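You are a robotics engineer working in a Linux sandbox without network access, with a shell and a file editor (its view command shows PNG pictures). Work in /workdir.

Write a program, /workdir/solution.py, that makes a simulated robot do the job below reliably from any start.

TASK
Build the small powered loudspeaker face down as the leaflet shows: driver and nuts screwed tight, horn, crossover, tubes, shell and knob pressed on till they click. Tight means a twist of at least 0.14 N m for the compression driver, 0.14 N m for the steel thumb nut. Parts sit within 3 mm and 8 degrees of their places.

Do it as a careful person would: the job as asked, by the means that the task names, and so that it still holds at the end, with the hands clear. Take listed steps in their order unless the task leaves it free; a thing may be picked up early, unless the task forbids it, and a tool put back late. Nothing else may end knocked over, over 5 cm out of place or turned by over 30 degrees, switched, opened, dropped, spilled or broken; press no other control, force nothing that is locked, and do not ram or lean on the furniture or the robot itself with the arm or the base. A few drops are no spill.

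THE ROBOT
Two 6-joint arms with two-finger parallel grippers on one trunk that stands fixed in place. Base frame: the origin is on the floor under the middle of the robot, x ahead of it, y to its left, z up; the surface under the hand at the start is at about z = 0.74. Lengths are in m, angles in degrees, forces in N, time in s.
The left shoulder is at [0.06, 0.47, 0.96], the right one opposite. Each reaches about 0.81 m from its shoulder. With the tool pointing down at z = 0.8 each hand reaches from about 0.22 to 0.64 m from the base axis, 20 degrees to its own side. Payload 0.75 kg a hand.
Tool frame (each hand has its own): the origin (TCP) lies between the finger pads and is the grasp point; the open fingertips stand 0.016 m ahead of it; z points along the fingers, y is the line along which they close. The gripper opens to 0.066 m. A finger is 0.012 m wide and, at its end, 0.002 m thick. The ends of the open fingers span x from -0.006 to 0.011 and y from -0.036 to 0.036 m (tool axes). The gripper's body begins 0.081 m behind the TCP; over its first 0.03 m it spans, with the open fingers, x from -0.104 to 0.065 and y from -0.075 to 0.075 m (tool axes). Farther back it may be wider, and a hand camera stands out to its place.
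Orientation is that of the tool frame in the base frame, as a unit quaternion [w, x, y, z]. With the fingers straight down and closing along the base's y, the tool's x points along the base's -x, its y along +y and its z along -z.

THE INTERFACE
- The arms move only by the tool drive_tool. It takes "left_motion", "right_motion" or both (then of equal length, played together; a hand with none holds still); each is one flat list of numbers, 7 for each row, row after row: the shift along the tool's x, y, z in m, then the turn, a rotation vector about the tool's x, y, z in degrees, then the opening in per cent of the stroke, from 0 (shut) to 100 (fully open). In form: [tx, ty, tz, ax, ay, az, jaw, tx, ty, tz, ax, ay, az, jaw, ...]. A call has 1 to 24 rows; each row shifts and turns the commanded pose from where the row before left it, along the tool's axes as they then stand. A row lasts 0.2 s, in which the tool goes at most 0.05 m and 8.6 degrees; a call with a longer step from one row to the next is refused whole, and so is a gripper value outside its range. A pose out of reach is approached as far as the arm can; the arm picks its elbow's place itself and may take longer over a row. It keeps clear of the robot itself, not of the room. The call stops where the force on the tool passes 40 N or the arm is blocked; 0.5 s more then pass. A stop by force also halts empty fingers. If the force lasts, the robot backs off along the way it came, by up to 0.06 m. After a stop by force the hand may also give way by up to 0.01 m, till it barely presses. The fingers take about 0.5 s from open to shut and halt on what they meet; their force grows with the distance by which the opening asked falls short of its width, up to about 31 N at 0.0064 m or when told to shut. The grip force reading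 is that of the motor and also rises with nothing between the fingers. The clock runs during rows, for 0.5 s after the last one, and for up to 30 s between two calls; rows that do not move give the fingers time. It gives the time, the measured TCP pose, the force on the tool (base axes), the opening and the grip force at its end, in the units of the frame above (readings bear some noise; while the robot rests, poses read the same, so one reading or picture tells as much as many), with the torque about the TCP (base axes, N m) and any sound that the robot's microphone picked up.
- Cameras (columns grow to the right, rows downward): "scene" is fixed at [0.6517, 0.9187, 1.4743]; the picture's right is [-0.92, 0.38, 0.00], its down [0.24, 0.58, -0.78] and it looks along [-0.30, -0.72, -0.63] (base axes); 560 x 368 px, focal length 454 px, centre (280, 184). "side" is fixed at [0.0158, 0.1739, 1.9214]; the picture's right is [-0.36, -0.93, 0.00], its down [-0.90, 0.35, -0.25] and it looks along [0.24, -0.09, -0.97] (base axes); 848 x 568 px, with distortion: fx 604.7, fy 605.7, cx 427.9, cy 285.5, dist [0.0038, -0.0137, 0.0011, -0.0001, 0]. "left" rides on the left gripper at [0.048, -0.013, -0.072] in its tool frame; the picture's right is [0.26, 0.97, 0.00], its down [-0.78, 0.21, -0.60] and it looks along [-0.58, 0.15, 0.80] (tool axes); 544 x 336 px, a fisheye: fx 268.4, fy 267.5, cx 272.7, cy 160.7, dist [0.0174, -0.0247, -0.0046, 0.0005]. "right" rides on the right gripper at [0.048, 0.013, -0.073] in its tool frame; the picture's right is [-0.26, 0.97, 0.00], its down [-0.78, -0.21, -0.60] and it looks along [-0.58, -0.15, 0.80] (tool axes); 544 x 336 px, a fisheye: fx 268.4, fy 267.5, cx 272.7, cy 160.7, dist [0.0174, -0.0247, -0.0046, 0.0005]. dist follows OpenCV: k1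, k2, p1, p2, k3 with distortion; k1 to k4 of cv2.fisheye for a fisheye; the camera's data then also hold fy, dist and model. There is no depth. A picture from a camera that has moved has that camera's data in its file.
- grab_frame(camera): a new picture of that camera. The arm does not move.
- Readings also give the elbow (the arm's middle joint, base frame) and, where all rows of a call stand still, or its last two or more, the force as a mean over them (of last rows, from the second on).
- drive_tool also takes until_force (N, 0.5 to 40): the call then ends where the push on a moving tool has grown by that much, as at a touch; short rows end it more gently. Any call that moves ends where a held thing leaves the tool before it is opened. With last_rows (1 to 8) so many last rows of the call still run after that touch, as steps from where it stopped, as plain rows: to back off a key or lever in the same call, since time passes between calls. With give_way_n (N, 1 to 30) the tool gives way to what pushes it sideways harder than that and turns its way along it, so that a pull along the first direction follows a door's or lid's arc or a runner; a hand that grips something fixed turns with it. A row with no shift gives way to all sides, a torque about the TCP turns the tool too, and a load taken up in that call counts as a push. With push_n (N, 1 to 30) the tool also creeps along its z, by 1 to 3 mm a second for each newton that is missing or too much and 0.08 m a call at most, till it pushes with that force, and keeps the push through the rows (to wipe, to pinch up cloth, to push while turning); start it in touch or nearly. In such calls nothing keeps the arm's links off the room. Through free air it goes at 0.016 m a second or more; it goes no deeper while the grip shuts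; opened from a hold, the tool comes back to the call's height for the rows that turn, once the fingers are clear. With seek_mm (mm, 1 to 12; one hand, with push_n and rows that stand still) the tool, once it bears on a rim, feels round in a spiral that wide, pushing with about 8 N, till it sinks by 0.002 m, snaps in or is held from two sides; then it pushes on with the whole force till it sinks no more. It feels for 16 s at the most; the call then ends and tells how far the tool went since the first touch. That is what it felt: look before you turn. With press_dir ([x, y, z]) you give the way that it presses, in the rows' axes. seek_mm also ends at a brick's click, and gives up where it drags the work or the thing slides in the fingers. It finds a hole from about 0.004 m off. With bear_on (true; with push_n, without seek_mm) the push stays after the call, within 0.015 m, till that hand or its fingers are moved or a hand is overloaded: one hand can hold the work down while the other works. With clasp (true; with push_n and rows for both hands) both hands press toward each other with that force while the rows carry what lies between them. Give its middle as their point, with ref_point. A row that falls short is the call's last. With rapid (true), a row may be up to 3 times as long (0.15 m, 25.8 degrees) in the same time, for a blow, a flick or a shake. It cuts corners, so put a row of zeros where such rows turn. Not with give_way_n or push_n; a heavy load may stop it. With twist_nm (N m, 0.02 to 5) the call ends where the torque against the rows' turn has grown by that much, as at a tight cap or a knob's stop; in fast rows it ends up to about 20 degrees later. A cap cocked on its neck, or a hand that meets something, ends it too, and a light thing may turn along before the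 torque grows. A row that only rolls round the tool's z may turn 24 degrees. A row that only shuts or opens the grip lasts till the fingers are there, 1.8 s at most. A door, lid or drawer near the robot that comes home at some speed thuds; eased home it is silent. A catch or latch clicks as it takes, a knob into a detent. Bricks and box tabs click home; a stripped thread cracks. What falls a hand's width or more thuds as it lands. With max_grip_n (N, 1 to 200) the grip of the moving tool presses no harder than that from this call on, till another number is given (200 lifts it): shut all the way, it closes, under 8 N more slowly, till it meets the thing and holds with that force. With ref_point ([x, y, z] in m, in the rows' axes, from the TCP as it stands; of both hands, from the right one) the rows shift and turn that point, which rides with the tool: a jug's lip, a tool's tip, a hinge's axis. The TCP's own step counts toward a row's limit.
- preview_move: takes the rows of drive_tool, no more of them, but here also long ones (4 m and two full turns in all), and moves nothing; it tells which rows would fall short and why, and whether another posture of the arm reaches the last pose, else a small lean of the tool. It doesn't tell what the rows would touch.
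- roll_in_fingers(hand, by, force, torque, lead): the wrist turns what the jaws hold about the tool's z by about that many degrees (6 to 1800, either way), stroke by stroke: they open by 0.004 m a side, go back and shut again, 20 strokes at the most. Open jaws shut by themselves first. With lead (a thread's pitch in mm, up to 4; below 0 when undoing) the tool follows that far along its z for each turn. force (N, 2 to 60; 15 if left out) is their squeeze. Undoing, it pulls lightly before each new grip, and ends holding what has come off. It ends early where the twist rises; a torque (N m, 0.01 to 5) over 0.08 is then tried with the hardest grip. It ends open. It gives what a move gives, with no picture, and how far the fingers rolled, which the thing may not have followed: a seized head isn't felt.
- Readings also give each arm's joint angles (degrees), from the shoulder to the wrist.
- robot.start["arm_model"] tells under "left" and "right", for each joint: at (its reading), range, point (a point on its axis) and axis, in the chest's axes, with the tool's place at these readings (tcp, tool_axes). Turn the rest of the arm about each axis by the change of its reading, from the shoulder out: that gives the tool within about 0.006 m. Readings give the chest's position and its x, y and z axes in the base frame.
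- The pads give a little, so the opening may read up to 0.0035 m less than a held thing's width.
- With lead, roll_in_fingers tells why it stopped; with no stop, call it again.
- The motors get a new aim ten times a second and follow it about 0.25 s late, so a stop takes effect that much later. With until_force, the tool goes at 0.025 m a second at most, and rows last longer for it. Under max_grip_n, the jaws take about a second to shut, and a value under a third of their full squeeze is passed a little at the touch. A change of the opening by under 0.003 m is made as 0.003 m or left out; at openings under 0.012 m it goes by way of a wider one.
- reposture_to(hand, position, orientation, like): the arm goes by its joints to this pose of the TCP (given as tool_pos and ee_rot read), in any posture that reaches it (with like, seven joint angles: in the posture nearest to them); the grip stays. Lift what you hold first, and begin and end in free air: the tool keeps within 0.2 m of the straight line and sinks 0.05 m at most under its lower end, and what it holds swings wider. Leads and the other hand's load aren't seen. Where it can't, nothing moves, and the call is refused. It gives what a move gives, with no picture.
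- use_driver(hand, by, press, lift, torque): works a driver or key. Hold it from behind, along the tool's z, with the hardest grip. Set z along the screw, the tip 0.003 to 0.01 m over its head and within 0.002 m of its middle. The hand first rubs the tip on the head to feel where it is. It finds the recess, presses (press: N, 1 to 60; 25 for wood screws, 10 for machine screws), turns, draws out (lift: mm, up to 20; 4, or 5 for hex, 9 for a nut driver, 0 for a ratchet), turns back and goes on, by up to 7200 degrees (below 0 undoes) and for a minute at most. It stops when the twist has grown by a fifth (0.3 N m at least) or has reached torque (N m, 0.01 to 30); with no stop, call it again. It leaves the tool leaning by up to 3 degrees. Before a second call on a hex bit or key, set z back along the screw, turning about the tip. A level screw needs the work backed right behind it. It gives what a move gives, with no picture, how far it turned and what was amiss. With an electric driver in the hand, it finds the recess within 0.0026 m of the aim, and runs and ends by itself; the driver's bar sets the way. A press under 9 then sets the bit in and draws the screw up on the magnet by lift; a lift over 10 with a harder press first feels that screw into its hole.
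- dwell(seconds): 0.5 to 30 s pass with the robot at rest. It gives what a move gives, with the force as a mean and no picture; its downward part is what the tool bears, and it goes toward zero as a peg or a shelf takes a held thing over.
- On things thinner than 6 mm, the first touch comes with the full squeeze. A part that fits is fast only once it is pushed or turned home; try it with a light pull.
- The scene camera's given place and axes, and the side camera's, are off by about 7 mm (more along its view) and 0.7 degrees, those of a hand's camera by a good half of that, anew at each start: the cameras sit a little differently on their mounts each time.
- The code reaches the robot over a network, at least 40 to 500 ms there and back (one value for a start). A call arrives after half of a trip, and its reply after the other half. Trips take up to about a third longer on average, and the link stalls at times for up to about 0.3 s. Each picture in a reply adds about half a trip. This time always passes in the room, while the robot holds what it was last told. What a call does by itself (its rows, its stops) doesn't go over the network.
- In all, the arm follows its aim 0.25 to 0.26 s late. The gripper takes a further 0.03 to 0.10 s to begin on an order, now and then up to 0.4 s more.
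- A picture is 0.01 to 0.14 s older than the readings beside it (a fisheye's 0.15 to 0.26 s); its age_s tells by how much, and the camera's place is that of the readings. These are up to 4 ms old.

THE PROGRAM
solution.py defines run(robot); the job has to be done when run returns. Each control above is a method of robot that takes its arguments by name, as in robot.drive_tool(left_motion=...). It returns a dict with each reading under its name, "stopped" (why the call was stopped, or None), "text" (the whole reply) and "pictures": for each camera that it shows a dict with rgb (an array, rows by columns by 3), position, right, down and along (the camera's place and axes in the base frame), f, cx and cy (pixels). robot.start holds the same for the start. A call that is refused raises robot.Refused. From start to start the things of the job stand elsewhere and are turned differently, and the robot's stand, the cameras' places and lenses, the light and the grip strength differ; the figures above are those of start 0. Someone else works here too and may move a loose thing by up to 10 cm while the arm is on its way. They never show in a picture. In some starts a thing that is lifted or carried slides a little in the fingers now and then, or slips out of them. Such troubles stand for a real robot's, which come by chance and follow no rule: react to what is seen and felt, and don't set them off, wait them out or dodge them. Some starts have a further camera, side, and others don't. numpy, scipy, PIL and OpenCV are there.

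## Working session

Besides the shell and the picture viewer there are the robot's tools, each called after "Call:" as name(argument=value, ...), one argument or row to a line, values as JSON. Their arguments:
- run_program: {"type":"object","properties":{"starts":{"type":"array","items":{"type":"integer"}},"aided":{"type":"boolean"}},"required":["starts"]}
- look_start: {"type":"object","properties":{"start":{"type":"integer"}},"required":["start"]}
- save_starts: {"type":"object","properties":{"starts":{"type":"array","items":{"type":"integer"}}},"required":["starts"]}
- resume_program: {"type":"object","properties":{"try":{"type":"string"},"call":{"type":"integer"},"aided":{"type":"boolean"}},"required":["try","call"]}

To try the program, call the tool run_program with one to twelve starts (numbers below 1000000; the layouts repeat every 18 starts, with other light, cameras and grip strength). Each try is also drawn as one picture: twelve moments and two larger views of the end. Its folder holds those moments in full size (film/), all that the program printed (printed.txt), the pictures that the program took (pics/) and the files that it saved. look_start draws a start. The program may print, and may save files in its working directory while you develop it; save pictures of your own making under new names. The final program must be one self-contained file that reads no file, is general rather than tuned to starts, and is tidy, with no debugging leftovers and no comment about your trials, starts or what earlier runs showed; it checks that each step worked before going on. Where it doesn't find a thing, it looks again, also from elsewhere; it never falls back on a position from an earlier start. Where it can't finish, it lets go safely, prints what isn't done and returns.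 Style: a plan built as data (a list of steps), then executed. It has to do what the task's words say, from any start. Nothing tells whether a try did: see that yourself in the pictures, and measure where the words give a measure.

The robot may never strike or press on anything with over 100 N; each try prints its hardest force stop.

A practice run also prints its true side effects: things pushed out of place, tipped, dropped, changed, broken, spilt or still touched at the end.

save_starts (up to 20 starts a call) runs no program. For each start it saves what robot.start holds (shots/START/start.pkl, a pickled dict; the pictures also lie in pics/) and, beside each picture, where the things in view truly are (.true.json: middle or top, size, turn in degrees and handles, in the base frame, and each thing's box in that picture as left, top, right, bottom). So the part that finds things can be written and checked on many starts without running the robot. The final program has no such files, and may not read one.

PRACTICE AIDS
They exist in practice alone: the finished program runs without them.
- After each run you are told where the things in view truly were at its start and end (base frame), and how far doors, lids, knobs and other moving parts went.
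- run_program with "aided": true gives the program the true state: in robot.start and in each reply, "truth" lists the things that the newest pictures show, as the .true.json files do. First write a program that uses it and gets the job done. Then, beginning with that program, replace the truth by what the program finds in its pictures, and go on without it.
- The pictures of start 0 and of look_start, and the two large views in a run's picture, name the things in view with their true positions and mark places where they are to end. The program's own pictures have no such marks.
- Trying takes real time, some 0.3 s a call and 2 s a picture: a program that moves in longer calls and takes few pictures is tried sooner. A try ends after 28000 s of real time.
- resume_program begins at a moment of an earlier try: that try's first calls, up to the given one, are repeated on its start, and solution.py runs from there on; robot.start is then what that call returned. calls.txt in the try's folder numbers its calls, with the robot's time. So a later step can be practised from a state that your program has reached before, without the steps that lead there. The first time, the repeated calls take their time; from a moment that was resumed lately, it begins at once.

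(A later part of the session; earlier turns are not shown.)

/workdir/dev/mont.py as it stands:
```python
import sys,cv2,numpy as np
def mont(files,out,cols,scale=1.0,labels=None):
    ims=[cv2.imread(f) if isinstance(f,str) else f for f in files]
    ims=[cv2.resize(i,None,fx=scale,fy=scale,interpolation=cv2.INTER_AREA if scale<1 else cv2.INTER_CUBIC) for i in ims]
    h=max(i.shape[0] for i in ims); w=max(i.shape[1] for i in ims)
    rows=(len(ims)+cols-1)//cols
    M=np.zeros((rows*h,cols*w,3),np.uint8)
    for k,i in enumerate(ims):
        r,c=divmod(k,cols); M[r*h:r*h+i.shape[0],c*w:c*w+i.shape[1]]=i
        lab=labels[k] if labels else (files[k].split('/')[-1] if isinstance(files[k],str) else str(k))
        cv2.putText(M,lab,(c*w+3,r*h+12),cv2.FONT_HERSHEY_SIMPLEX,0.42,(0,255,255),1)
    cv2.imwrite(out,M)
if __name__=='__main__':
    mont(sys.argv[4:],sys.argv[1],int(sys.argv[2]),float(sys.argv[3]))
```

```bash
cd /workdir && cat src/k_plan.py && cat src/m_worker.py
```

```text
# ---------------------------------------------------------------- the plan

@dataclass(frozen=True)
class Thread:
    """A screwed joint: the twist asked for in N m, its length in mm and about how many turns that takes."""
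    twist: float
    length: float
    turns: float


@dataclass(frozen=True)
class Click:
    """A pressed joint: it is pushed in the grip if that can do it, else with the fingertips round these points."""
    points: tuple
    rim: float = 0.0
    in_grip: bool = True


@dataclass(frozen=True)
class Step:
    """A part goes to a site on another part, in mm; it first meets that part when it is rise above the site."""
    name: str
    kind: str
    base: str
    site: tuple
    rise: float
    thread: Thread = None
    click: Click = None

    def local(self):
        return pose(np.array(self.site) * MM)

    def nominal(self):
        """The site in the baffle's frame."""
        below = [step for step in PLAN if step.kind == self.base]
        return below[0].nominal() @ self.local() if below else self.local()


NUT_THREAD = Thread(twist=0.14, length=5.3, turns=6.2)
TUBE_CLICK = Click(((0, 0, 55),), rim=12)
PLAN = [
    Step("woofer", "woofer", "baffle", (-68, 0, 20), 18),
    Step("first woofer nut", "nut", "baffle", (-118, -50, 24), 14, NUT_THREAD),
    Step("second woofer nut", "nut", "baffle", (-18, 50, 24), 14, NUT_THREAD),
    Step("crossover", "crossover", "baffle", (24, 0, 25.2), 8.3, click=Click(((0, 0, 20),))),
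    Step("horn", "horn", "baffle", (88, 0, 20), 7, click=Click(((0, 0, 45),), rim=10)),
    Step("compression driver", "driver", "horn", (0, 0, 36), 9, Thread(twist=0.14, length=4, turns=3)),
    Step("first port tube", "tube", "baffle", (100, 64, 20), 7, click=TUBE_CLICK),
    Step("second port tube", "tube", "baffle", (100, -64, 20), 7, click=TUBE_CLICK),
    Step("rear shell", "shell", "baffle", (0, 0, 20), 8, click=Click(((-72, 20, 93), (72, -20, 93)), in_grip=False)),
    Step("amplifier plate", "amplifier", "shell", (0, 0, 82), 17),
    Step("first plate nut", "nut", "shell", (-77, 0, 97), 13, NUT_THREAD),
    Step("second plate nut", "nut", "shell", (77, 0, 97), 13, NUT_THREAD),
    Step("volume knob", "knob", "amplifier", (36.3, 26.3, 16.3), 9.5, click=Click(((0, 0, 17),))),
]
# ---------------------------------------------------------------- moving parts

SWEPT = Shape().box("wood", 0, 0, 300, 220, 0, 5)
AFTER_SLIDING = spread_of((6, 6, 0.2), (0.1, 0.1, 4))


def ghosts_before(step, baffle):
    """The bodies that make up the loudspeaker when a step begins."""
    parts = [(SHAPES[earlier.kind], baffle @ earlier.nominal()) for earlier in PLAN[:PLAN.index(step)]]
    return [(SHAPES["baffle"], baffle), *parts]


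class Porter(Scout):
    """Takes things, carries them over the table and slides them."""

    def __init__(self, robot):
        super().__init__(robot)
        self.focus, self.doubted = np.array([0.4, 0, TABLE]), set()

    def check(self, arm, thing):
        """Looks, and gives up if the thing is not where it should be; twice in a row it is not doubted."""
        shown = self.eyes.look(arm).shows(thing.root())
        if 0 <= shown < POOR_MATCH and thing not in self.doubted:
            self.doubted.add(thing)
            raise Trouble(f"the {thing.kind} is not where it was")

    def reach_for(self, arm, thing, grip_of, opening):
        """Brings the open fingers round a thing, looking on the way."""
        self.focus = thing.pose()[:3, 3]
        arm.aim_jaws(opening)
        self.travel(arm, backed(grip_of(), 0.07))
        self.check(arm, thing)
        self.go(arm, backed(grip_of(), 0.03), stride=0.02)
        self.check(arm, thing)
        self.go(arm, backed(grip_of(), 0.012), grip_of(), stride=0.012)
        arm.settle(grip_of(), 1.3 * MM)
        self.doubted.discard(thing)

    def take(self, leg):
        arm, thing, handling = leg.arm, leg.thing, leg.handling
        thing.anchor = thing.anchor @ leg.twin
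        self.reach_for(arm, thing, lambda: thing.pose() @ leg.grip, handling.opening())
        arm.grip(0)
        if abs(arm.opening - handling.width * MM) > 6 * MM:
            raise Trouble(f"the fingers did not close on the {thing.kind}")
        pad = np.array([2.5, 0, handling.depth]) * MM
        anchor = inverse(leg.grip)
        anchor[:3, 3] += (apply(inverse(arm.pose()) @ thing.pose() @ leg.grip, pad) - pad) * (1, 0, 1)
        thing.put(arm, anchor, spread_of((1, 0.5, 1), (1.2, 1.5, 1.2)), pad)
        arm.hold(thing, handling.mass)

    @staticmethod
    def hover(arm, goal, height):
        return lifted(goal, height) @ inverse(arm.held.local())

    @staticmethod
    def let_go(arm, parent, anchor, spread):
        arm.held.put(parent, anchor, spread)
        arm.hold(None)
        arm.grip(arm.opening + 13 * MM)

    def withdraw(self, arm):
        self.go(arm, arm.kinematics.within(backed(arm.pose(), 0.045)), stride=0.015)
        return self.eyes.look(arm)

    def lay(self, arm, goal):
        self.travel(arm, self.hover(arm, goal, arm.held.handling.lift))
        self.eyes.look(arm)
        self.go(arm, self.hover(arm, goal, 4 * MM), stride=0.012)
        arm.press(2)
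        self.let_go(arm, None, settled(arm.held, pose((*arm.held.pose()[:2, 3], goal[2, 3]), goal[:3, :3])), ON_TABLE)
        self.withdraw(arm)

    def carry(self, leg):
        self.take(leg)
        self.rise(leg.arm, leg.handling.lift)
        self.eyes.look(leg.arm)
        if not leg.last:
            self.lay(leg.arm, leg.goal)

    def drag(self, leg):
        self.take(leg)
        self.go(leg.arm, leg.goal @ leg.grip, stride=0.008)
        self.let_go(leg.arm, None, pose((*leg.thing.pose()[:2, 3], leg.goal[2, 3]), leg.goal[:3, :3]), AFTER_SLIDING)
        self.focus = leg.goal[:3, 3]
        if self.withdraw(leg.arm).shows(leg.thing) < GOOD_MATCH:
            self.take_stock(self.focus)

    def put_aside(self, thing, step, baffle, ghosts):
        leg = self.planner.route(thing, baffle @ step.nominal(), step.rise * MM, ghosts)
        if leg:
            self.carry(leg)
        return bool(leg)

    def clear_way(self, steps, cramped):
        """Chooses where the baffle is to go and puts aside what is in its way; gives the shift to that place."""
        baffle, stuck = self.part("baffle"), [cramped]
        while True:
            goal, in_way = self.planner.station(baffle, steps, stuck, cramped)
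            shift = np.r_[(goal - baffle.pose())[:2, 3], wrap(yaw_of(goal) - yaw_of(baffle.pose()))]
            swept = [(SWEPT, place) for place in slid(baffle.pose(), np.outer(ON_THE_WAY, shift))]
            uses = {thing: step for step, (thing, _) in self.planner.share_out(steps, goal).items()}
            built = ghosts_before(steps[0], goal)
            in_way += [thing for thing in uses if thing not in in_way + stuck and self.planner.walls_in(built, thing)]
            for thing in sorted(in_way, key=lambda t: -t.shape.size):
                step = uses.get(thing)
                if not step or not self.put_aside(thing, step, goal, swept + ghosts_before(step, goal)):
                    stuck.append(thing)
                    break
            else:
                return shift

    def restation(self, steps, cramped=None):
        """Slides the baffle, in stages if need be, to where the arms can do all that is left."""
        for _ in range(3):
            shift = self.clear_way(steps, cramped)
            if norm(shift[:2]) < 0.005 and abs(shift[2]) < 5:
                return
            for share in (1, 0.7, 0.4):
                leg = self.planner.tow(self.baffle, slid(self.baffle.pose(), share * shift[None])[0])
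                if leg:
                    break
            else:
                raise Trouble("the baffle is out of reach")
            self.drag(leg)
            if share == 1:
                return

    def make_ready(self, steps):
        """Moves those later parts that would be hard to bring once this step is done."""
        baffle, later = self.baffle.pose(), [step for step in steps[1:] if HANDLING[step.kind].mass < 0.25]
        ghosts = [(SHAPES[steps[0].kind], baffle @ steps[0].nominal())]
        for step, (thing, cost) in self.planner.share_out(later, baffle, ghosts).items():
            if cost > 10 and (steps[0].kind == "shell" or self.planner.walls_in(ghosts, thing)):
                self.put_aside(thing, step, baffle, ghosts)

    def unblock(self, thing, steps):
        """Makes a way for a part that cannot be brought as things stand."""
        step, baffle = steps[0], self.baffle.pose()
        site = (baffle @ step.nominal())[None]
        if all(np.isinf(self.planner.holds(arm, thing.handling, site, step.rise * MM)).all() for arm in self.arms):
            return self.restation(steps)
        if self.planner.can_take(thing):
            return self.restation(steps, thing)
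        leg = self.planner.slide(thing)
        if leg:
            return self.drag(leg)
        others = [(norm((other.pose() - thing.pose())[:2, 3]) - other.shape.size / 2, later, other)
                  for later, (other, _) in self.planner.share_out(steps, baffle).items() if other is not thing]
        around = [(SWEPT, flat_pose(*thing.pose()[:2, 3], TABLE))]
        for distance, later, other in sorted(others, key=lambda entry: entry[0]):
            if distance < 0.08 and self.put_aside(other, later, baffle, around):
                return None
        if gap_to(self.baffle, baffle[None], apply(thing.pose(), outline_of(thing)))[0] > ELBOW_ROOM - 0.015:
            raise Trouble(f"there is no way to bring the {thing.kind}")
        return self.restation(steps, thing)


# ---------------------------------------------------------------- joining parts

SEATED = spread_of(0.4, 0.4)
PUSHES, FIRM = (8, 5, 4, 4, 4, 3, 3, 4, 4, 4, 4), 25
TRIES, PROOFS = 8, 3


@dataclass
class Progress:
    """How far a part has been screwed: degrees turned, short strokes yet to make, and how many of them met a stop."""
    turned: float = 0.0
    careful: int = 0
    proofs: int = 0


def misfit(thing, goal):
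    """How far the underside of a part is from a goal, sideways and upward."""
    points = np.zeros((1, 3)) if thing.handling.turns == ROUND else outline_of(thing) * 0.7
    away = apply(thing.pose(), points) - apply(goal, points)
    return np.linalg.norm(away[:, :2], axis=1).max(), away[:, 2].mean()


class Fitter(Porter):
    """Carries out the steps of the plan."""

    def __init__(self, robot):
        super().__init__(robot)
        self.placed, self.sites, self.progress, self.done, self.clicks_before = {}, {}, {}, [], 0

    def clicks(self):
        return sum(arm.clicks for arm in self.arms)

    def align(self, arm, base, site, rise):
        """Brings the held part just over its site."""
        if norm((arm.held.pose() - base.pose() @ site)[:2, 3]) > 0.015:
            self.travel(arm, self.hover(arm, base.pose() @ site, rise + arm.held.handling.lift))
            self.check(arm, base)
        for attempt in range(4):
            self.go(arm, self.hover(arm, base.pose() @ site, rise + 0.012), stride=0.012)
            self.check(arm, arm.held)
            self.go(arm, self.hover(arm, base.pose() @ site, rise + 0.002), stride=0.005)
            self.eyes.look(arm)
            log('  aligned?', rel(base.pose() @ site, arm.held.pose()))
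            if misfit(arm.held, base.pose() @ site)[0] < (1.1 + 0.3 * attempt) * MM:
                break

    def push(self, arm):
        """Bears down harder and harder till there is a click, the fingers slide or the push is firm."""
        clicks, height = self.clicks(), None
        for force in PUSHES:
            reply = arm.bear_down(force)
            height = height or arm.pose()[2, 3]
            log('  pushed', arm.pushing, round(1e3 * (arm.pose()[2, 3] - height), 1))
            firm = arm.pushing > FIRM + 5 and reply[arm.hand + "_wrist_force"][2] > FIRM
            if self.clicks() > clicks or reply["stopped"] or firm or arm.pose()[2, 3] < height - 4.5 * MM:
                break
        arm.ease()

    def seat(self, arm, step, site):
        """Lowers the held part on to its site and lets go of it there."""
        base, thing, stays = self.part(step.base), arm.held, step.thread.length * MM if step.thread else 0
        for _ in range(4):
            self.align(arm, base, site, step.rise * MM)
            self.go(arm, self.hover(arm, base.pose() @ site, max((step.rise - 8) * MM, stays)), stride=0.003)
            arm.bear_down(2)
            self.baffle.may_slide(1.5, 0.7)
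            thing.loosen(0.7, 3)
            self.eyes.look(arm)
            arm.ease()
            log('  entered?', rel(base.pose() @ site, thing.pose()))
            sideways, height = misfit(thing, base.pose() @ site)
            if height < (step.rise - 3) * MM and sideways < 7 * MM:
                break
            self.rise(arm, 0.012, 0.004)
            self.baffle.may_slide(1.5, 0.7)
            self.eyes.look(arm)
        else:
            raise Trouble(f"the {step.kind} does not go in")
        self.go(arm, self.hover(arm, base.pose() @ site, stays), stride=0.003)
        if step.click and step.click.in_grip:
            self.push(arm)
        else:
            arm.bear_down(3)
            arm.ease()
        self.baffle.may_slide(1.5, 0.7)
        self.placed[step], self.sites[step], self.progress[step] = thing, site, Progress()
        self.let_go(arm, base, lifted(site, stays), spread_of((1, 1, 2), (1.5, 1.5, 1)))
        self.withdraw(arm)

    def bring(self, steps):
        step = steps[0]
        self.make_ready(steps)
        alike = [later for later in steps if later.kind == step.kind]
        share = self.planner.share_out(alike, self.part("baffle").pose())
        if step not in share:
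            raise Trouble(f"a {step.kind} is missing")
        thing = share[step][0]
        for _ in range(6):
            base = self.part(step.base).pose()
            if thing not in self.things:
                raise Trouble(f"the {step.kind} is not to be seen")
            leg = self.planner.route(thing, base @ step.local(), step.rise * MM)
            if not leg:
                self.unblock(thing, steps)
                continue
            self.carry(leg)
            if leg.last:
                self.focus = leg.goal[:3, 3]
                return self.seat(leg.arm, step, inverse(base) @ leg.goal)
        raise Trouble(f"the {step.kind} does not get to its site")

    def inspect(self, step, lowest, highest):
        """Makes sure that a part is on its site, within these heights; if it is not, it counts as loose again."""
        thing = self.placed[step]
        self.focus = thing.pose()[:3, 3]
        pictures = [arm.picture for arm in self.arms if arm.picture.fresh]
        for _ in range(3):
            shown = max((picture.shows(thing, alone=True) for picture in pictures), default=-1)
            sideways, height = misfit(thing, thing.parent.pose() @ self.sites[step])
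            log('  inspect', round(shown, 2), rel(thing.parent.pose() @ self.sites[step], thing.pose()))
            if shown > 0.4 and sideways < 3 * MM and lowest * MM < height < highest * MM:
                return
            thing.loosen(2, 2)
            pictures += self.view(self.focus, 0.18, unlike=pictures)
        self.take_back(step)
        raise Trouble(f"the {step.kind} is not on its site")

    def take_back(self, step):
        thing = self.placed.pop(step)
        thing.put(None, thing.pose(), spread_of(2, 3))

    def press_on(self, step):
        """Presses a part that stands on its site with the fingertips till it clicks."""
        thing, clicks = self.placed[step], self.clicks()
        for point in step.click.points:
            point = apply(thing.pose(), np.array(point) * MM)
            tool, cost, arm = min(((*self.planner.poke(arm, point, step.click.rim * MM), arm) for arm in self.arms),
                                  key=lambda option: option[1])
            if np.isfinite(cost) and self.clicks() == clicks:
                tool = inverse(thing.pose()) @ tool
                arm.aim_jaws(0)
                self.travel(arm, lifted(thing.pose() @ tool, 0.03))
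                self.eyes.look(arm)
                self.go(arm, lifted(thing.pose() @ tool, 8 * MM), stride=0.01)
                self.go(arm, thing.pose() @ tool, stride=0.004)
                self.push(arm)
                self.baffle.may_slide(1.5, 0.7)
                self.rise(arm, 0.04)
                arm.grip(STROKE)
                self.eyes.look(arm)

    def regrip(self, arm, thing, grip_of, force):
        """Shuts the fingers on an upright round part again; if it has got away, they come from above."""
        self.baffle.may_slide(1, 0.5)
        self.eyes.look(arm)
        if norm((arm.pose() - grip_of())[:2, 3]) > 4.5 * MM:
            self.rise(arm, 0.03, 0.008)
            self.reach_for(arm, thing, grip_of, arm.opening)
        arm.settle(grip_of(), 1.1 * MM)
        arm.grip(0, force)
        if abs(arm.opening - thing.handling.width * MM) > 5 * MM:
            raise Trouble(f"the fingers did not close on the {thing.kind}")

    def screw(self, step):
        """Turns a part down in quick strokes with a light grip, then tight in short ones with the full grip."""
        thing, thread, progress = self.placed[step], step.thread, self.progress[step]
        arm, yaw, span = self.planner.stroke(thing)
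        if span < 50:
            self.restation(PLAN[PLAN.index(step):])
            raise Trouble(f"the hand has no room to turn the {thing.kind}")
        opening = thing.handling.opening(TURNING_SPARE)
        self.reach_for(arm, thing, lambda: upright_grip(thing, yaw), opening)
        while True:
            if progress.turned > 360 * thread.turns + 900:
                self.progress[step] = Progress()
                raise Trouble(f"the {thing.kind} does not get tight")
            if progress.careful:
                self.regrip(arm, thing, lambda: upright_grip(thing, yaw) @ pose((-2.5 * MM, 0, 0)), 200)
                reply, rolled = arm.roll(24, 2, twist_nm=1.5 * thread.twist)
                tight = "torque" in (reply["stopped"] or "") or reply[arm.hand + "_moment"][2] > 1.35 * thread.twist
                progress.proofs += tight
                progress.careful = 4 if tight else progress.careful - 1
            else:
                self.regrip(arm, thing, lambda: upright_grip(thing, yaw), 17)
                reply, rolled = arm.roll(span, 16, twist_nm=0.09)
                seated = reply["stopped"] or progress.turned + rolled > 360 * thread.turns + 250
                progress.careful, progress.proofs = 4 * bool(seated), 0
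            progress.turned += rolled
            sunk = min(rolled / 360 / thread.turns * thread.length * MM, thing.local()[2, 3] - step.site[2] * MM)
            thing.anchor = lifted(thing.anchor, -sunk)
            thing.loosen((0, 0, 0.5), 0)
            log('  rolled', round(rolled), progress, rel(self.sites[step], thing.local()))
            arm.grip(opening)
            if progress.proofs == PROOFS:
                return self.withdraw(arm)
            if arm.roll(-rolled, 23, rest=2, twist_nm=0.16)[0]["stopped"]:
                raise Trouble("the open fingers caught on something")

    def fit(self, steps):
        """Does the first of the steps, or what is left of it."""
        step = steps[0]
        if step not in self.placed:
            self.clicks_before = self.clicks()
            self.bring(steps)
        thing = self.placed[step]
        if step.thread and self.progress[step].proofs < PROOFS:
            if self.progress[step].turned < 360:
                self.inspect(step, -2, step.thread.length + 3)
            self.screw(step)
        if step.click and self.clicks() == self.clicks_before:
            self.inspect(step, -2, 4)
            self.press_on(step)
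            if self.clicks() == self.clicks_before:
                self.take_back(step)
                if thing.handling.length:
                    thing.anchor = thing.anchor @ thing.handling.ends[1]
                    thing.handling = replace(thing.handling, keyed=True)
                raise Trouble(f"the {step.kind} does not click")
        if not step.click and not step.thread:
            self.inspect(step, -2, 2)
        thing.put(thing.parent, self.sites[step], SEATED)
        self.done.append(step)

    def release(self):
        """Gets both hands empty and up in the air."""
        for arm in self.arms:
            arm.ease()
            if arm.has_lost():
                thing = arm.held
                self.focus = np.r_[thing.pose()[:2, 3], TABLE]
                thing.put(None, thing.pose(), ON_TABLE)
                arm.hold(None)
                self.strike_off(thing)
            elif arm.held and not arm.load:
                self.let_go(arm, None, arm.held.pose(), AFTER_SLIDING)
            elif arm.held:
                self.rise(arm, 0.03)
                self.eyes.look(arm)
                self.lay(arm, self.planner.set_down(arm))
                self.focus = np.r_[arm.pose()[:2, 3], TABLE]
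            if arm.pose()[2, 3] < 0.92:
                if arm.jaw == 0:
                    arm.grip(arm.opening + 13 * MM)
                self.go(arm, arm.kinematics.within(backed(arm.pose(), 0.03)), stride=0.015)
                self.rise(arm, max(0.92 - arm.pose()[2, 3], 0.01), 0.03)

    def persist(self, action, steps):
        """Tries an action till it works, taking stock after each failure."""
        for attempt in range(TRIES):
            try:
                if attempt:
                    self.release()
                    self.take_stock(self.focus)
                    self.baffle.may_slide(5, 2)
                    self.sight_baffle((0.32, 0.27))
                return action(steps)
            except (Trouble, self.eyes.robot.Refused, np.linalg.LinAlgError) as trouble:
                print(f"{steps[0].name}: {trouble}")
                log('TROUBLE', steps[0].name, trouble)
        raise Trouble(f"the {steps[0].name} could not be fitted")


def run(robot):
    fitter = Fitter(robot)
    try:
        fitter.take_over()
        fitter.persist(fitter.restation, PLAN)
        for index in range(len(PLAN)):
            fitter.persist(fitter.fit, PLAN[index:])
    except Exception as trouble:
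        print(f"Giving up: {trouble}")
    try:
        fitter.release()
        for arm in fitter.arms:
            fitter.park(arm)
    except Exception as trouble:
        print(f"The hands could not be cleared: {trouble}")
    left = [step.name for step in PLAN if step not in fitter.done]
    print("Not done: " + ", ".join(left) if left else "The loudspeaker is built.")
```

```bash
cd /workdir && ls runs/032_start153/pics/*.png | xargs -n1 basename | awk -F_ '{printf "%s%s ", $1, substr($2,1,1)}' | fold -w 200 | head -8; cat runs/032_start153/pics/009_left.json | head -c 800
```

```text
000l 000r 000s 000s 005l 009l 011l 014l 016l 019l 023r 027r 029r 032r 034r 037r 041l 044l 046l 049l 051l 054l 058r 060r 063r 065r 068r 070r 074l 076l 080r 084r 089r 092r 096r 1001r 1004l 1006l 1009r 1
00r 1011r 1013r 1015r 1019r 1029r 1031r 1033r 1035r 1037r 1040l 1042l 1045r 1047r 1049r 1051r 1055r 1058r 1060r 1062r 1065r 106r 1082r 1084r 108r 1097r 1101r 1103r 1105r 1108l 110r 1110l 1113r 1115r 1
117r 1119r 1123r 1128r 1133r 1136r 1138r 1142r 1145r 1147r 1149r 1151r 1153r 1156r 115r 1164r 1167l 1169l 1173l 1176l 1178l 117r 1180l 1182l 1184l 1187l 1195l 1198l 1207l 1210r 1212r 1218r 1220r 1222r
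 1224r 1226r 1228r 1230r 1232r 1234r 1236r 123r 1240r 1243r 1245r 1247r 1250r 1258r 125r 1261l 1263l 1267l 1269l 1271l 1273l 1275l 1277l 1279l 127r 1281l 1284l 1291l 1294l 1296l 1298l 1303l 1309l 1316
l 1324l 132r 1330l 1337l 1343l 1351l 1356l 135r 1362l 1365r 1367r 1371r 1374r 1376r 1378r 1381r 1389r 1392r 1394r 1396r 1401r 1407r 1413r 1419r 141r 1425r 1431r 1438r 143r 1447r 1452r 1458r 1463l 1465
l 1469l 146r 1472l 1474l 1476l 1479l 1493l 151r 155r 160r 162r 165r 169r 171r 177r 180l 182l 187l 189l 194l 197l 199l 208l 211r 213r 217r 221r 223r 225r 228r 236r 239l 241l 245l 249l 251l 253l 260l 26
2l 265l 267l 269l 271l 273l 275l 277l 281r 283r 285r 287r 289r 291r 295l 297l 299l 301l 303l 305l 309r 311r 313r 315r 317r 319r 323l 325l 328r 330r 333l 335l 340l 342l 344l 346l 348l 350l 352l 354l 35
6l 358l 361l 365l 367l 369l 371l 373l 375l 379l 381l 386l 391l 393l 395l 397l 399l 401l 403l 405l 407l 411r 413r 415r 417r 419r 421r 424l 426l 428l 431l 434r 436r 439l 441l 445l 447l 449l 453l 460l 46
{"position": [0.1598, -0.0114, 1.1047], "right": [-0.2579, 0.9662, 0.0009], "down": [0.7782, 0.2072, 0.5929], "along": [0.5726, 0.1537, -0.8053], "f": 268.4, "cx": 272.7, "cy": 160.7, "fy": 267.5, "dist": [0.0174, -0.0247, -0.0046, 0.0005], "model": "fisheye", "age_s": 0.199}
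```

```bash
cd /workdir && P=runs/032_start153/pics; python3 dev/mont.py /tmp/a.png 6 0.45 $(for n in $(seq 335 500); do [ -f $P/${n}_left.png ] && echo $P/${n}_left.png; done | head -54)
```

```text
(no output)
```

View /tmp/a.png

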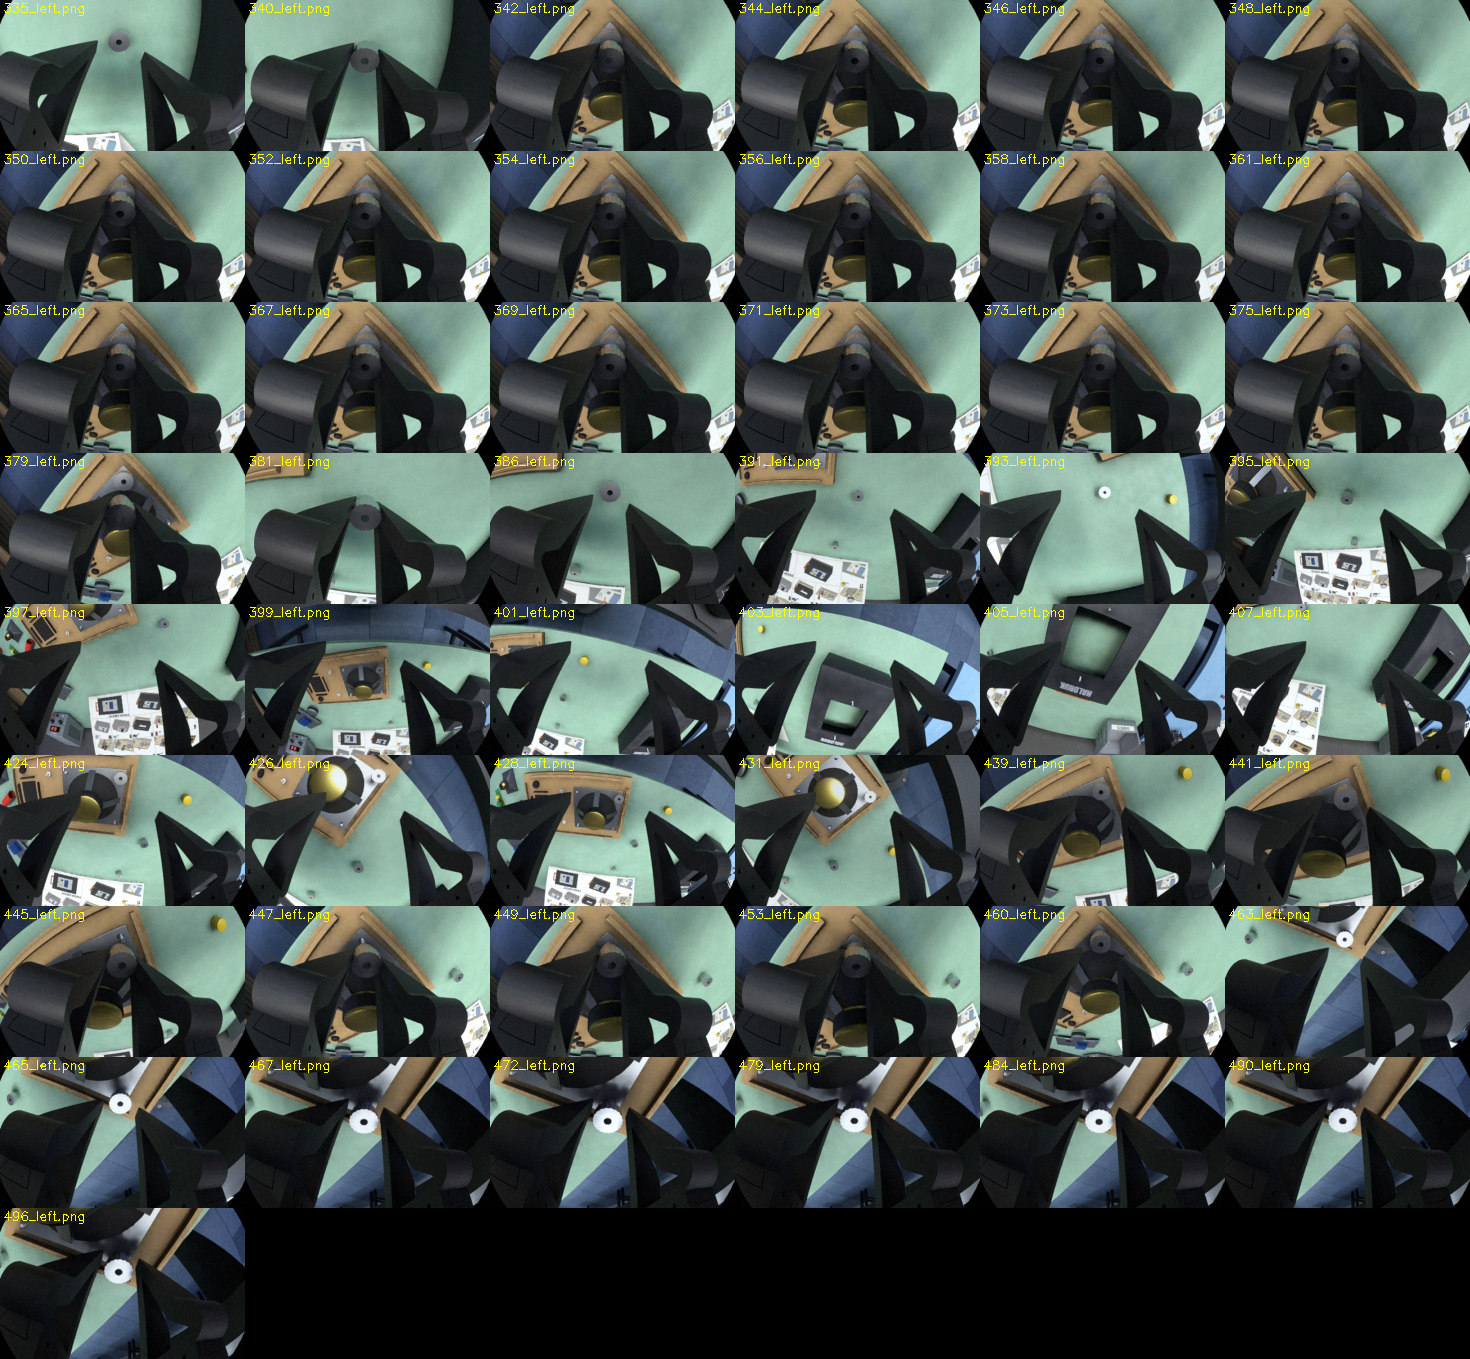

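```bash
cd /workdir && P=runs/032_start153/pics; python3 dev/mont.py /tmp/a.png 5 0.55 $(for n in $(seq 236 333); do for s in left right; do [ -f $P/${n}_$s.png ] && echo $P/${n}_$s.png; done; done | head -40)
```

```text
(no output)
```

View /tmp/a.png

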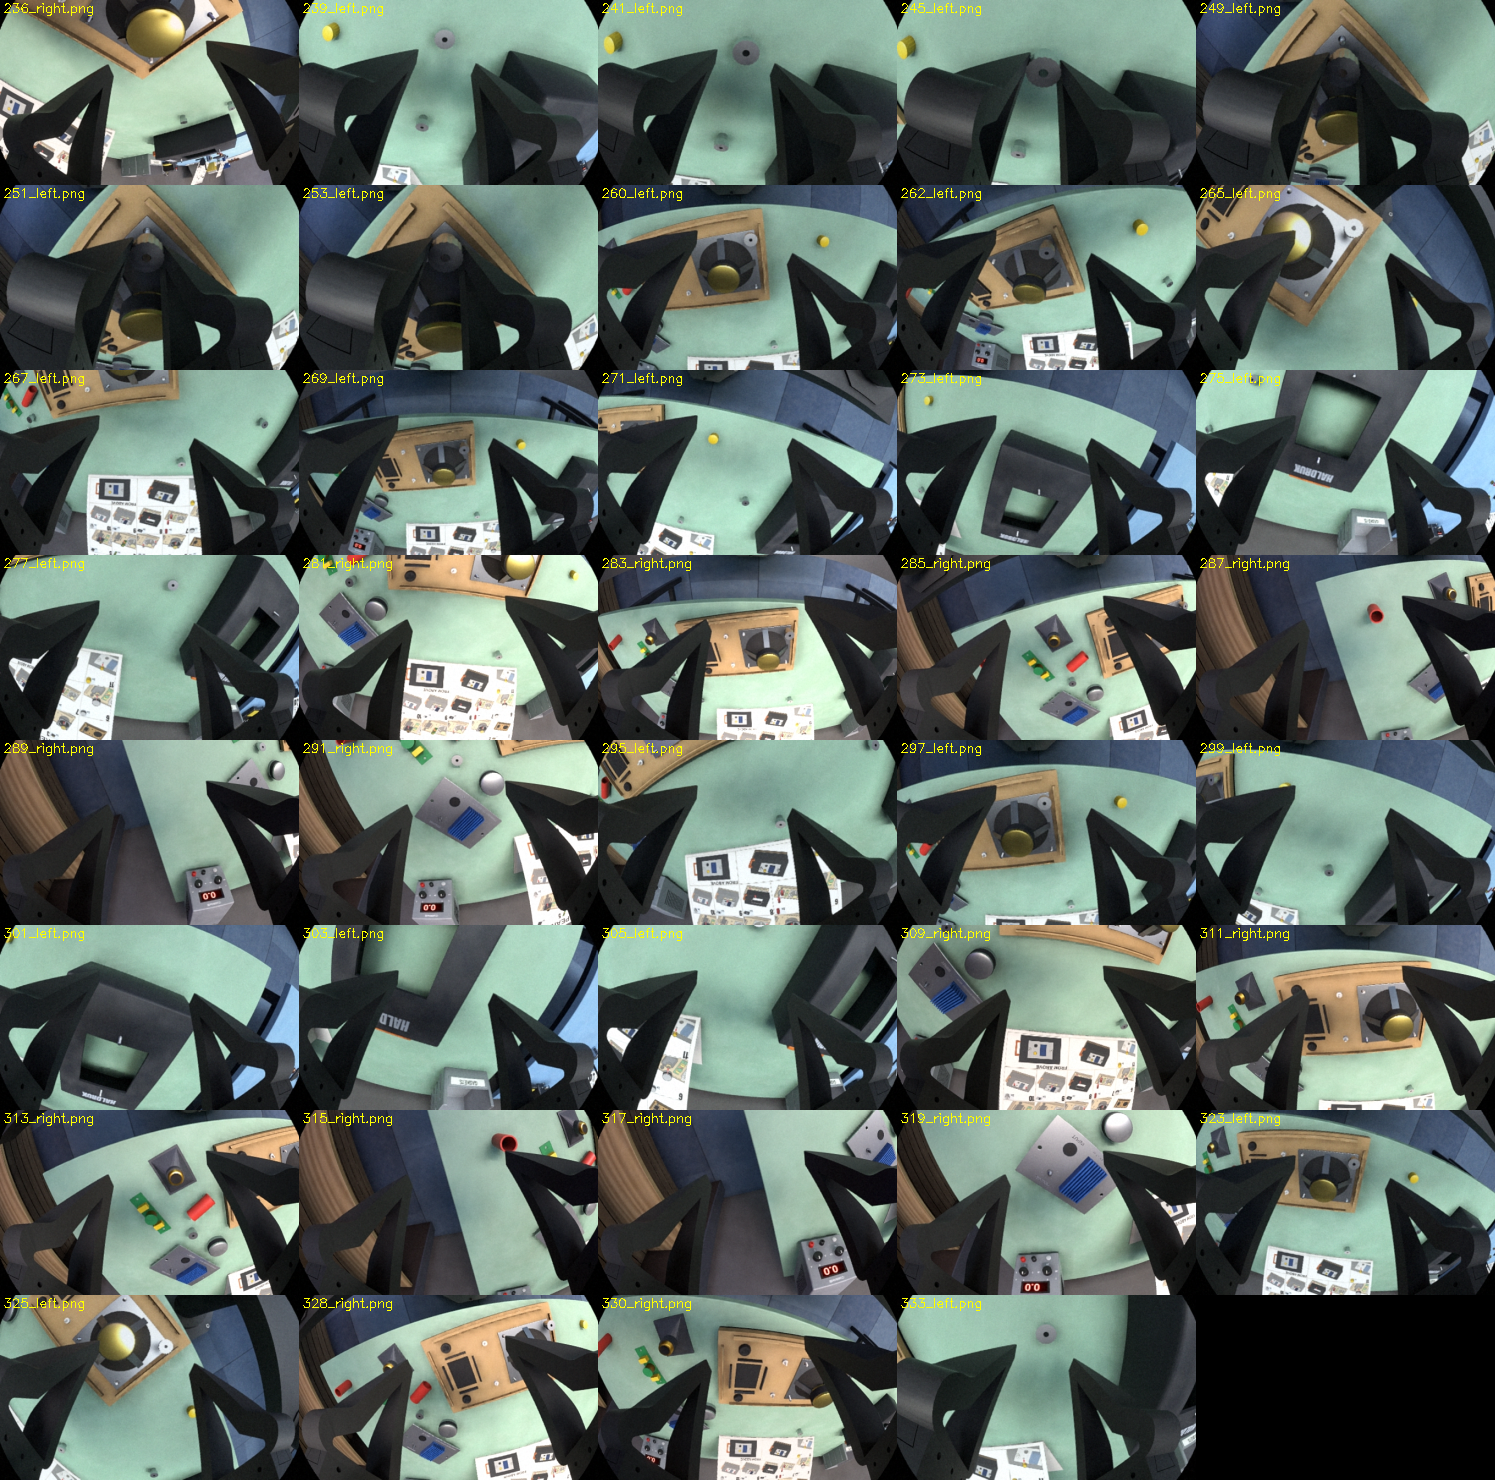

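```bash
cd /workdir && cat src/l_mover.py
```

```text
# ---------------------------------------------------------------- getting about

ON_TABLE = spread_of((2, 2, 0.2), (0.1, 0.1, 2))
JUST_FOUND = spread_of((3, 3, 0.2), (0.1, 0.1, 3))
CONVINCING, FURTHEST, SMALL = 1.1, 0.78, 0.07
FLOORS = (0, 0.02, 0.093, 0.115)
SURVEY = ((0.55, 0.05), (0.3, 0.03), (0.3, 0.28), (0.36, 0.52), (0.58, 0.55), (0.58, 0.3))


def joined(first, second):
    """One way after another, without going down between them only to rise again."""
    dips = len(first) > 1 and min(first[-2][2, 3], second[0][2, 3]) > first[-1][2, 3] + MM
    return first[:len(first) - dips] + second


class Mover:
    """Moves the hands through the room, one at a time, and looks with them."""

    def __init__(self, robot):
        self.belief, self.things = Belief(), []
        self.arms = [Arm(robot, self.belief, hand) for hand in ("left", "right")]
        self.room = Room(self.things)
        self.eyes, self.planner = Eyes(robot, self.belief, self.room), Planner(self.arms, self.room)

    def go(self, arm, *tools, stride=0.04):
        reply = arm.move(*tools, stride=stride, rest=2)
        if arm.has_lost():
            raise Trouble(f"the {arm.held.kind} slipped out of the fingers")
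        if reply["stopped"]:
            raise Trouble(f"the arm was stopped: {reply['stopped']}")
        if arm.is_wound():
            arm.unwind(self.home(arm))
            raise Trouble("the forearm rolled over")

    def rise(self, arm, height, stride=0.015):
        self.go(arm, arm.kinematics.within(lifted(arm.pose(), height)), stride=stride)

    @staticmethod
    def flight(arm, ends, relief, cloud):
        """The poses on a way up, over and down between two poses, as low as things allow; none if there is no way."""
        height = min(end[2, 3] for end in ends)
        while height < TABLE + 0.45:
            above = [arm.kinematics.within(lifted(end, max(height - end[2, 3], 0))) for end in ends]
            start = arm.joints_for(above[0])
            way = [arm.pose(q=q) for q in (start, *arm.path_to(above[1], start, 0.02))]
            lack = 18 * MM - relief.clearance(way, cloud, 20 * MM).min()
            if lack < 0:
                return [*(corner for corner, end in zip(above, ends) if corner[2, 3] > end[2, 3] + 2 * MM), ends[1]]
            height += np.clip(lack, 0.008, 0.03)
        return []

    def fly(self, arm, tool):
        """Goes to a pose; gently with a load, and with a round one by the way on which a fall would do least harm."""
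        cloud, relief = hand_cloud(arm, max(arm.opening, arm.jaw / 100 * STROKE)), self.room.relief(arm.held)
        if arm.held:
            cloud = np.vstack([cloud, apply(arm.held.local(), arm.held.shape.skin(10 * MM))])
        ends, stride = (arm.pose(), tool), 0.022 if arm.held else 0.04
        way = self.flight(arm, ends, relief, cloud)
        if not way:
            raise Trouble("there is no free way for the hand")
        if arm.held and arm.held.handling.turns == ROUND:
            halves = [[self.flight(arm, half, relief, cloud) for half in ((ends[0], stop), (stop, tool))]
                      for stop in self.planner.detours(arm, ends, relief, cloud)]
            ways = [way, *(joined(first, second) for first, second in halves if first and second)]
            points = [np.array([arm.pose(q=q)[:3, 3] for q in arm.path_through(way, stride)]) for way in ways]
            way = ways[np.argmin([self.planner.harm(some).sum() for some in points])]
            log('  way', np.round([self.planner.harm(some).sum() for some in points], 2), *(fmt(t) for t in (ends[0], *way)))
        self.go(arm, *way, stride=stride)

    @staticmethod
    def home(arm):
        return pose(arm.kinematics.shoulder + (0.27, -0.03 * arm.side, 0.08), DOWN)

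    def park(self, arm):
        if arm.miss(self.home(arm))[0] > 0.06:
            self.fly(arm, self.home(arm))

    def travel(self, arm, tool):
        for other in self.arms:
            if other is not arm:
                self.park(other)
        self.fly(arm, tool)

    def view(self, point, distance, arms=None, unlike=()):
        """Looks at a point with the arm that is best placed for it, otherwise than in some earlier pictures."""
        lines = [unit(point - picture.pose[:3, 3]) for picture in unlike]
        options = [(*self.planner.viewpoint(arm, point, distance, lines), arm) for arm in arms or self.arms]
        tool, cost, arm = min(options, key=lambda option: option[1])
        if not np.isfinite(cost):
            return []
        arm.aim_jaws(STROKE)
        self.travel(arm, tool)
        return [self.eyes.look(arm)]

    def view_round(self, point, distances, arms=None):
        pictures = []
        for distance in distances:
            pictures += self.view(point, distance, arms, pictures)
        return pictures

    def scan(self, distance, shift=0.0):
        return [picture for arm in self.arms for x, y in SURVEY
                for picture in self.view(np.array([x + shift, arm.side * (y + shift), TABLE]), distance, [arm])]


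# ---------------------------------------------------------------- keeping track

def rests_of(thing, fallen):
    """The ways in which a thing may rest, each with its distinct yaws."""
    handling = thing.handling
    rests = [(np.eye(4), [0] if handling.turns == ROUND else range(0, 360 // handling.turns, 5))]
    if handling.length or handling.turns == ROUND and fallen:
        rests.append((resting(thing.shape, handling.tipped), range(0, 180 if handling.length else 360, 12)))
    if handling.turns == ROUND and fallen and not handling.length:
        rests.append((resting(thing.shape, 180), [0]))
    return rests


def is_as_before(thing, place):
    """Whether a place is turned about as the thing was when last seen, if it has been."""
    change = thing.pose()[:3, :3].T @ place[:3, :3]
    return thing.pose()[2, 3] > 0.5 and change[2, 2] > 0.7 and (thing.handling.turns > 1 or change[0, 0] > 0.5)


def best_match(thing, pictures):
    """How well the two best pictures show a thing; -1 if none has it in view."""
    shown = sorted(picture.shows(thing) for picture in pictures if picture.shows(thing) >= 0)
    return max(np.mean(shown[-2:]), shown[-1] - 0.1) if shown else -1.0


class Scout(Mover):
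    """Finds the parts, and finds them again when they are not where they were."""

    def __init__(self, robot):
        super().__init__(robot)
        self.missing = [Thing(self.belief, kind, HANDLING[kind]) for kind in ("baffle", *(step.kind for step in PLAN))]
        self.baffle, self.start = self.missing[0], robot.start

    def part(self, kind):
        for thing in self.things:
            if thing.kind == kind:
                return thing
        raise Trouble(f"the {kind} is not to be seen")

    def strike_off(self, root):
        for thing in [thing for thing in self.things if thing.root() is root]:
            self.things.remove(thing)
            self.missing.append(thing)

    def enter(self, root, place, spread):
        root.put(None, place, spread)
        root.handling = HANDLING[root.kind]
        for thing in [thing for thing in self.missing if thing.root() is root]:
            self.missing.remove(thing)
            self.things.append(thing)
        log('found', root.kind, fmt(place))

    def find_baffle(self, pictures):
        """Finds the baffle in single pictures, which needs no good knowledge of the arms."""
        bodies, rest = [(self.baffle.shape, np.eye(4))], (np.eye(4), range(0, 360, 9))
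        guesses = [(*guess, picture) for picture in pictures
                   for guess in Survey([picture], []).guesses(bodies, rest)[:1]]
        guesses.sort(key=lambda guess: -guess[0])
        before = self.belief.state()
        for _, place, first in guesses[:4]:
            self.enter(self.baffle, place, spread_of((30, 30, 0.2), (0.1, 0.1, 6)))
            best = sorted((guess[2] for guess in guesses), key=lambda picture: picture is not first)
            self.eyes.review(best)
            if all(any(p.arm is arm and p.shows(self.baffle) > GOOD_MATCH for p in best) for arm in self.arms):
                self.eyes.review([picture for picture in pictures if picture not in best])
                return
            self.strike_off(self.baffle)
            self.belief.restore(before)

    def candidates(self, survey, root, fallen, count):
        """Poses in which the survey shows a missing thing, the most convincing first."""
        bodies = [(t.shape, inverse(root.pose()) @ t.pose()) for t in self.missing if t.root() is root]
        heights, guesses = Relief([(thing.shape, thing.pose()) for thing in self.things]).heights, []
        floors = cv2.morphologyEx(heights, cv2.MORPH_CLOSE, disc(0.012))[cells_of(PLOTS)] - TABLE
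        area = self.room.open_top()[cells_of(PLOTS)] if fallen and root.shape.size < SMALL else PLOTS[..., 0] < FURTHEST
        nearby = np.linalg.norm(PLOTS - root.pose()[:2, 3], axis=-1) < 0.13
        for floor in FLOORS if fallen and root.shape.size < 0.3 else (0,):
            allowed = (np.abs(floors - floor) < (0.008 if root.shape.size < 0.1 else 0.03)) & area
            allowed &= nearby | (floor < 0.05)
            for rest in rests_of(root, fallen) if allowed.sum() > 50 else ():
                guesses += survey.guesses(bodies, rest, floor, allowed)
        guesses.sort(key=lambda guess: -guess[0])
        results = []
        for _, place in [guess for guess in guesses[:count + 3] if guess[0] > 0.75 * guesses[0][0]]:
            support, place = survey.confirm(bodies, place)
            for yaw in (0, 180)[:1 + (root.handling.turns == 1)] if support > 0.25 else ():
                support, twin = survey.confirm(bodies, place @ flat_pose(0, 0, 0, yaw))
                results.append((support + survey.score(bodies, twin) + 0.12 * is_as_before(root, twin), twin))
                log('  candidate', root.kind, round(results[-1][0] - support, 2), round(support, 2), fmt(twin))
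        return [place for merit, place in sorted(results, key=lambda result: -result[0]) if merit > CONVINCING]

    def find_missing(self, pictures, fallen=False, least=0.0):
        """Looks in some pictures for the missing things that have at least some size."""
        roots = sorted((t for t in self.missing if not t.parent and t.shape.size > least), key=lambda t: -t.shape.size)
        survey = Survey(pictures, self.things) if roots else None
        for kind in dict.fromkeys(root.kind for root in roots):
            wanted, taken = [root for root in roots if root.kind == kind], []
            for place in self.candidates(survey, wanted[0], fallen, len(wanted)):
                corners = apply(place, SHAPES[kind].corners)
                if wanted and all(norm(corners.mean(0) - other) > 0.02 for other in taken):
                    taken.append(corners.mean(0))
                    on_table = corners[:, 2].min() < TABLE + 0.01
                    self.enter(wanted.pop(), place, JUST_FOUND if on_table else spread_of(3, 6))

    def look_over(self, thing):
        size = thing.shape.size
        return self.view_round(apply(thing.pose(), thing.shape.corners.mean(0)), (0.21 + size / 4, 0.19 + size / 4))

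    def make_out(self, thing, pictures):
        """Makes out from close pictures how a thing that may have fallen has come to rest."""
        corners = apply(thing.pose(), thing.shape.corners)
        if thing.handling.turns == ROUND and not thing.handling.length:
            foot = (*(corners.min(0) + corners.max(0))[:2] / 2, corners[:, 2].min())
            places = [flat_pose(*foot, yaw) @ rest for rest, yaws in rests_of(thing, True) for yaw in yaws[::2]]
            merits = [sum(self.eyes.surplus(picture, thing, place) for picture in pictures)
                      for place in (*places, thing.pose())]
            log('  rests', thing.kind, np.round(merits))
            if max(merits) > merits[-1] + 3:
                thing.put(None, places[np.argmax(merits)], spread_of((3, 3, 0.4), (1, 1, 10)))
                self.eyes.review(pictures)
        elif thing is not self.baffle and 0 <= best_match(thing, pictures) < GOOD_MATCH:
            thing.loosen(5, 6)
            self.eyes.review(pictures)

    def weed(self, pictures):
        """Strikes off the things that the pictures should show and do not; in doubt it adds closer ones."""
        for root in [thing for thing in self.things if not thing.parent]:
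            match = best_match(root, pictures)
            if 0.12 < match < FAIR_MATCH:
                pictures += self.look_over(root)
                match = best_match(root, pictures)
            if 0 <= match < FAIR_MATCH:
                log('struck off', root.kind, round(match, 2))
                self.strike_off(root)

    def sight_baffle(self, distances):
        for arm in self.arms:
            self.view_round(self.part("baffle").pose()[:3, 3] + (-0.05, 0.1 * arm.side, 0), distances, [arm])

    def take_over(self):
        """Finds the table, the parts and the errors of the arms."""
        pictures = [self.eyes.snap(arm, self.start) for arm in self.arms]
        for picture in pictures:
            self.eyes.find_seat(picture.arm, picture)
        self.eyes.review(pictures)
        for attempt, (distance, shift) in enumerate(((0.39, 0), (0.29, 0.02), (0.37, 0.05), (0.33, -0.04))):
            latest = self.scan(distance, shift)
            self.weed(latest)
            pictures += latest
            for arm in self.arms:
                arm.tint = table_hue([picture for picture in pictures if picture.arm is arm])
            if self.baffle in self.missing:
                self.find_baffle(pictures)
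            if self.baffle in self.things and self.missing:
                self.find_missing(pictures, least=SMALL)
                self.belief.relax()
                self.eyes.review(pictures)
                self.find_missing(pictures, attempt > 1)
            if self.baffle in self.things:
                Survey(pictures, self.things).chart(self.room)
            if attempt and not self.missing:
                break
        self.sight_baffle((0.24, 0.2))

    def take_stock(self, point):
        """Looks round a point, and further off if that does not show all that has moved or is missing."""
        pictures = self.view_round(point, (0.28, 0.24, 0.22))
        for distance, shift in ((0, 0), (0.33, 0), (0.27, 0.04)):
            if distance:
                pictures += self.scan(distance, shift)
            self.weed(pictures)
            if self.missing:
                known = list(self.things)
                self.find_missing(pictures, True)
                for thing in [thing for thing in self.things if thing not in known and not thing.parent]:
                    for picture in pictures:
                        picture.seen = {t: edges for t, edges in picture.seen.items() if t.root() is not thing}
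                    closer = self.look_over(thing)
                    self.make_out(thing, closer)
                    pictures += closer
                self.weed(pictures)
            if not self.missing:
                return
```

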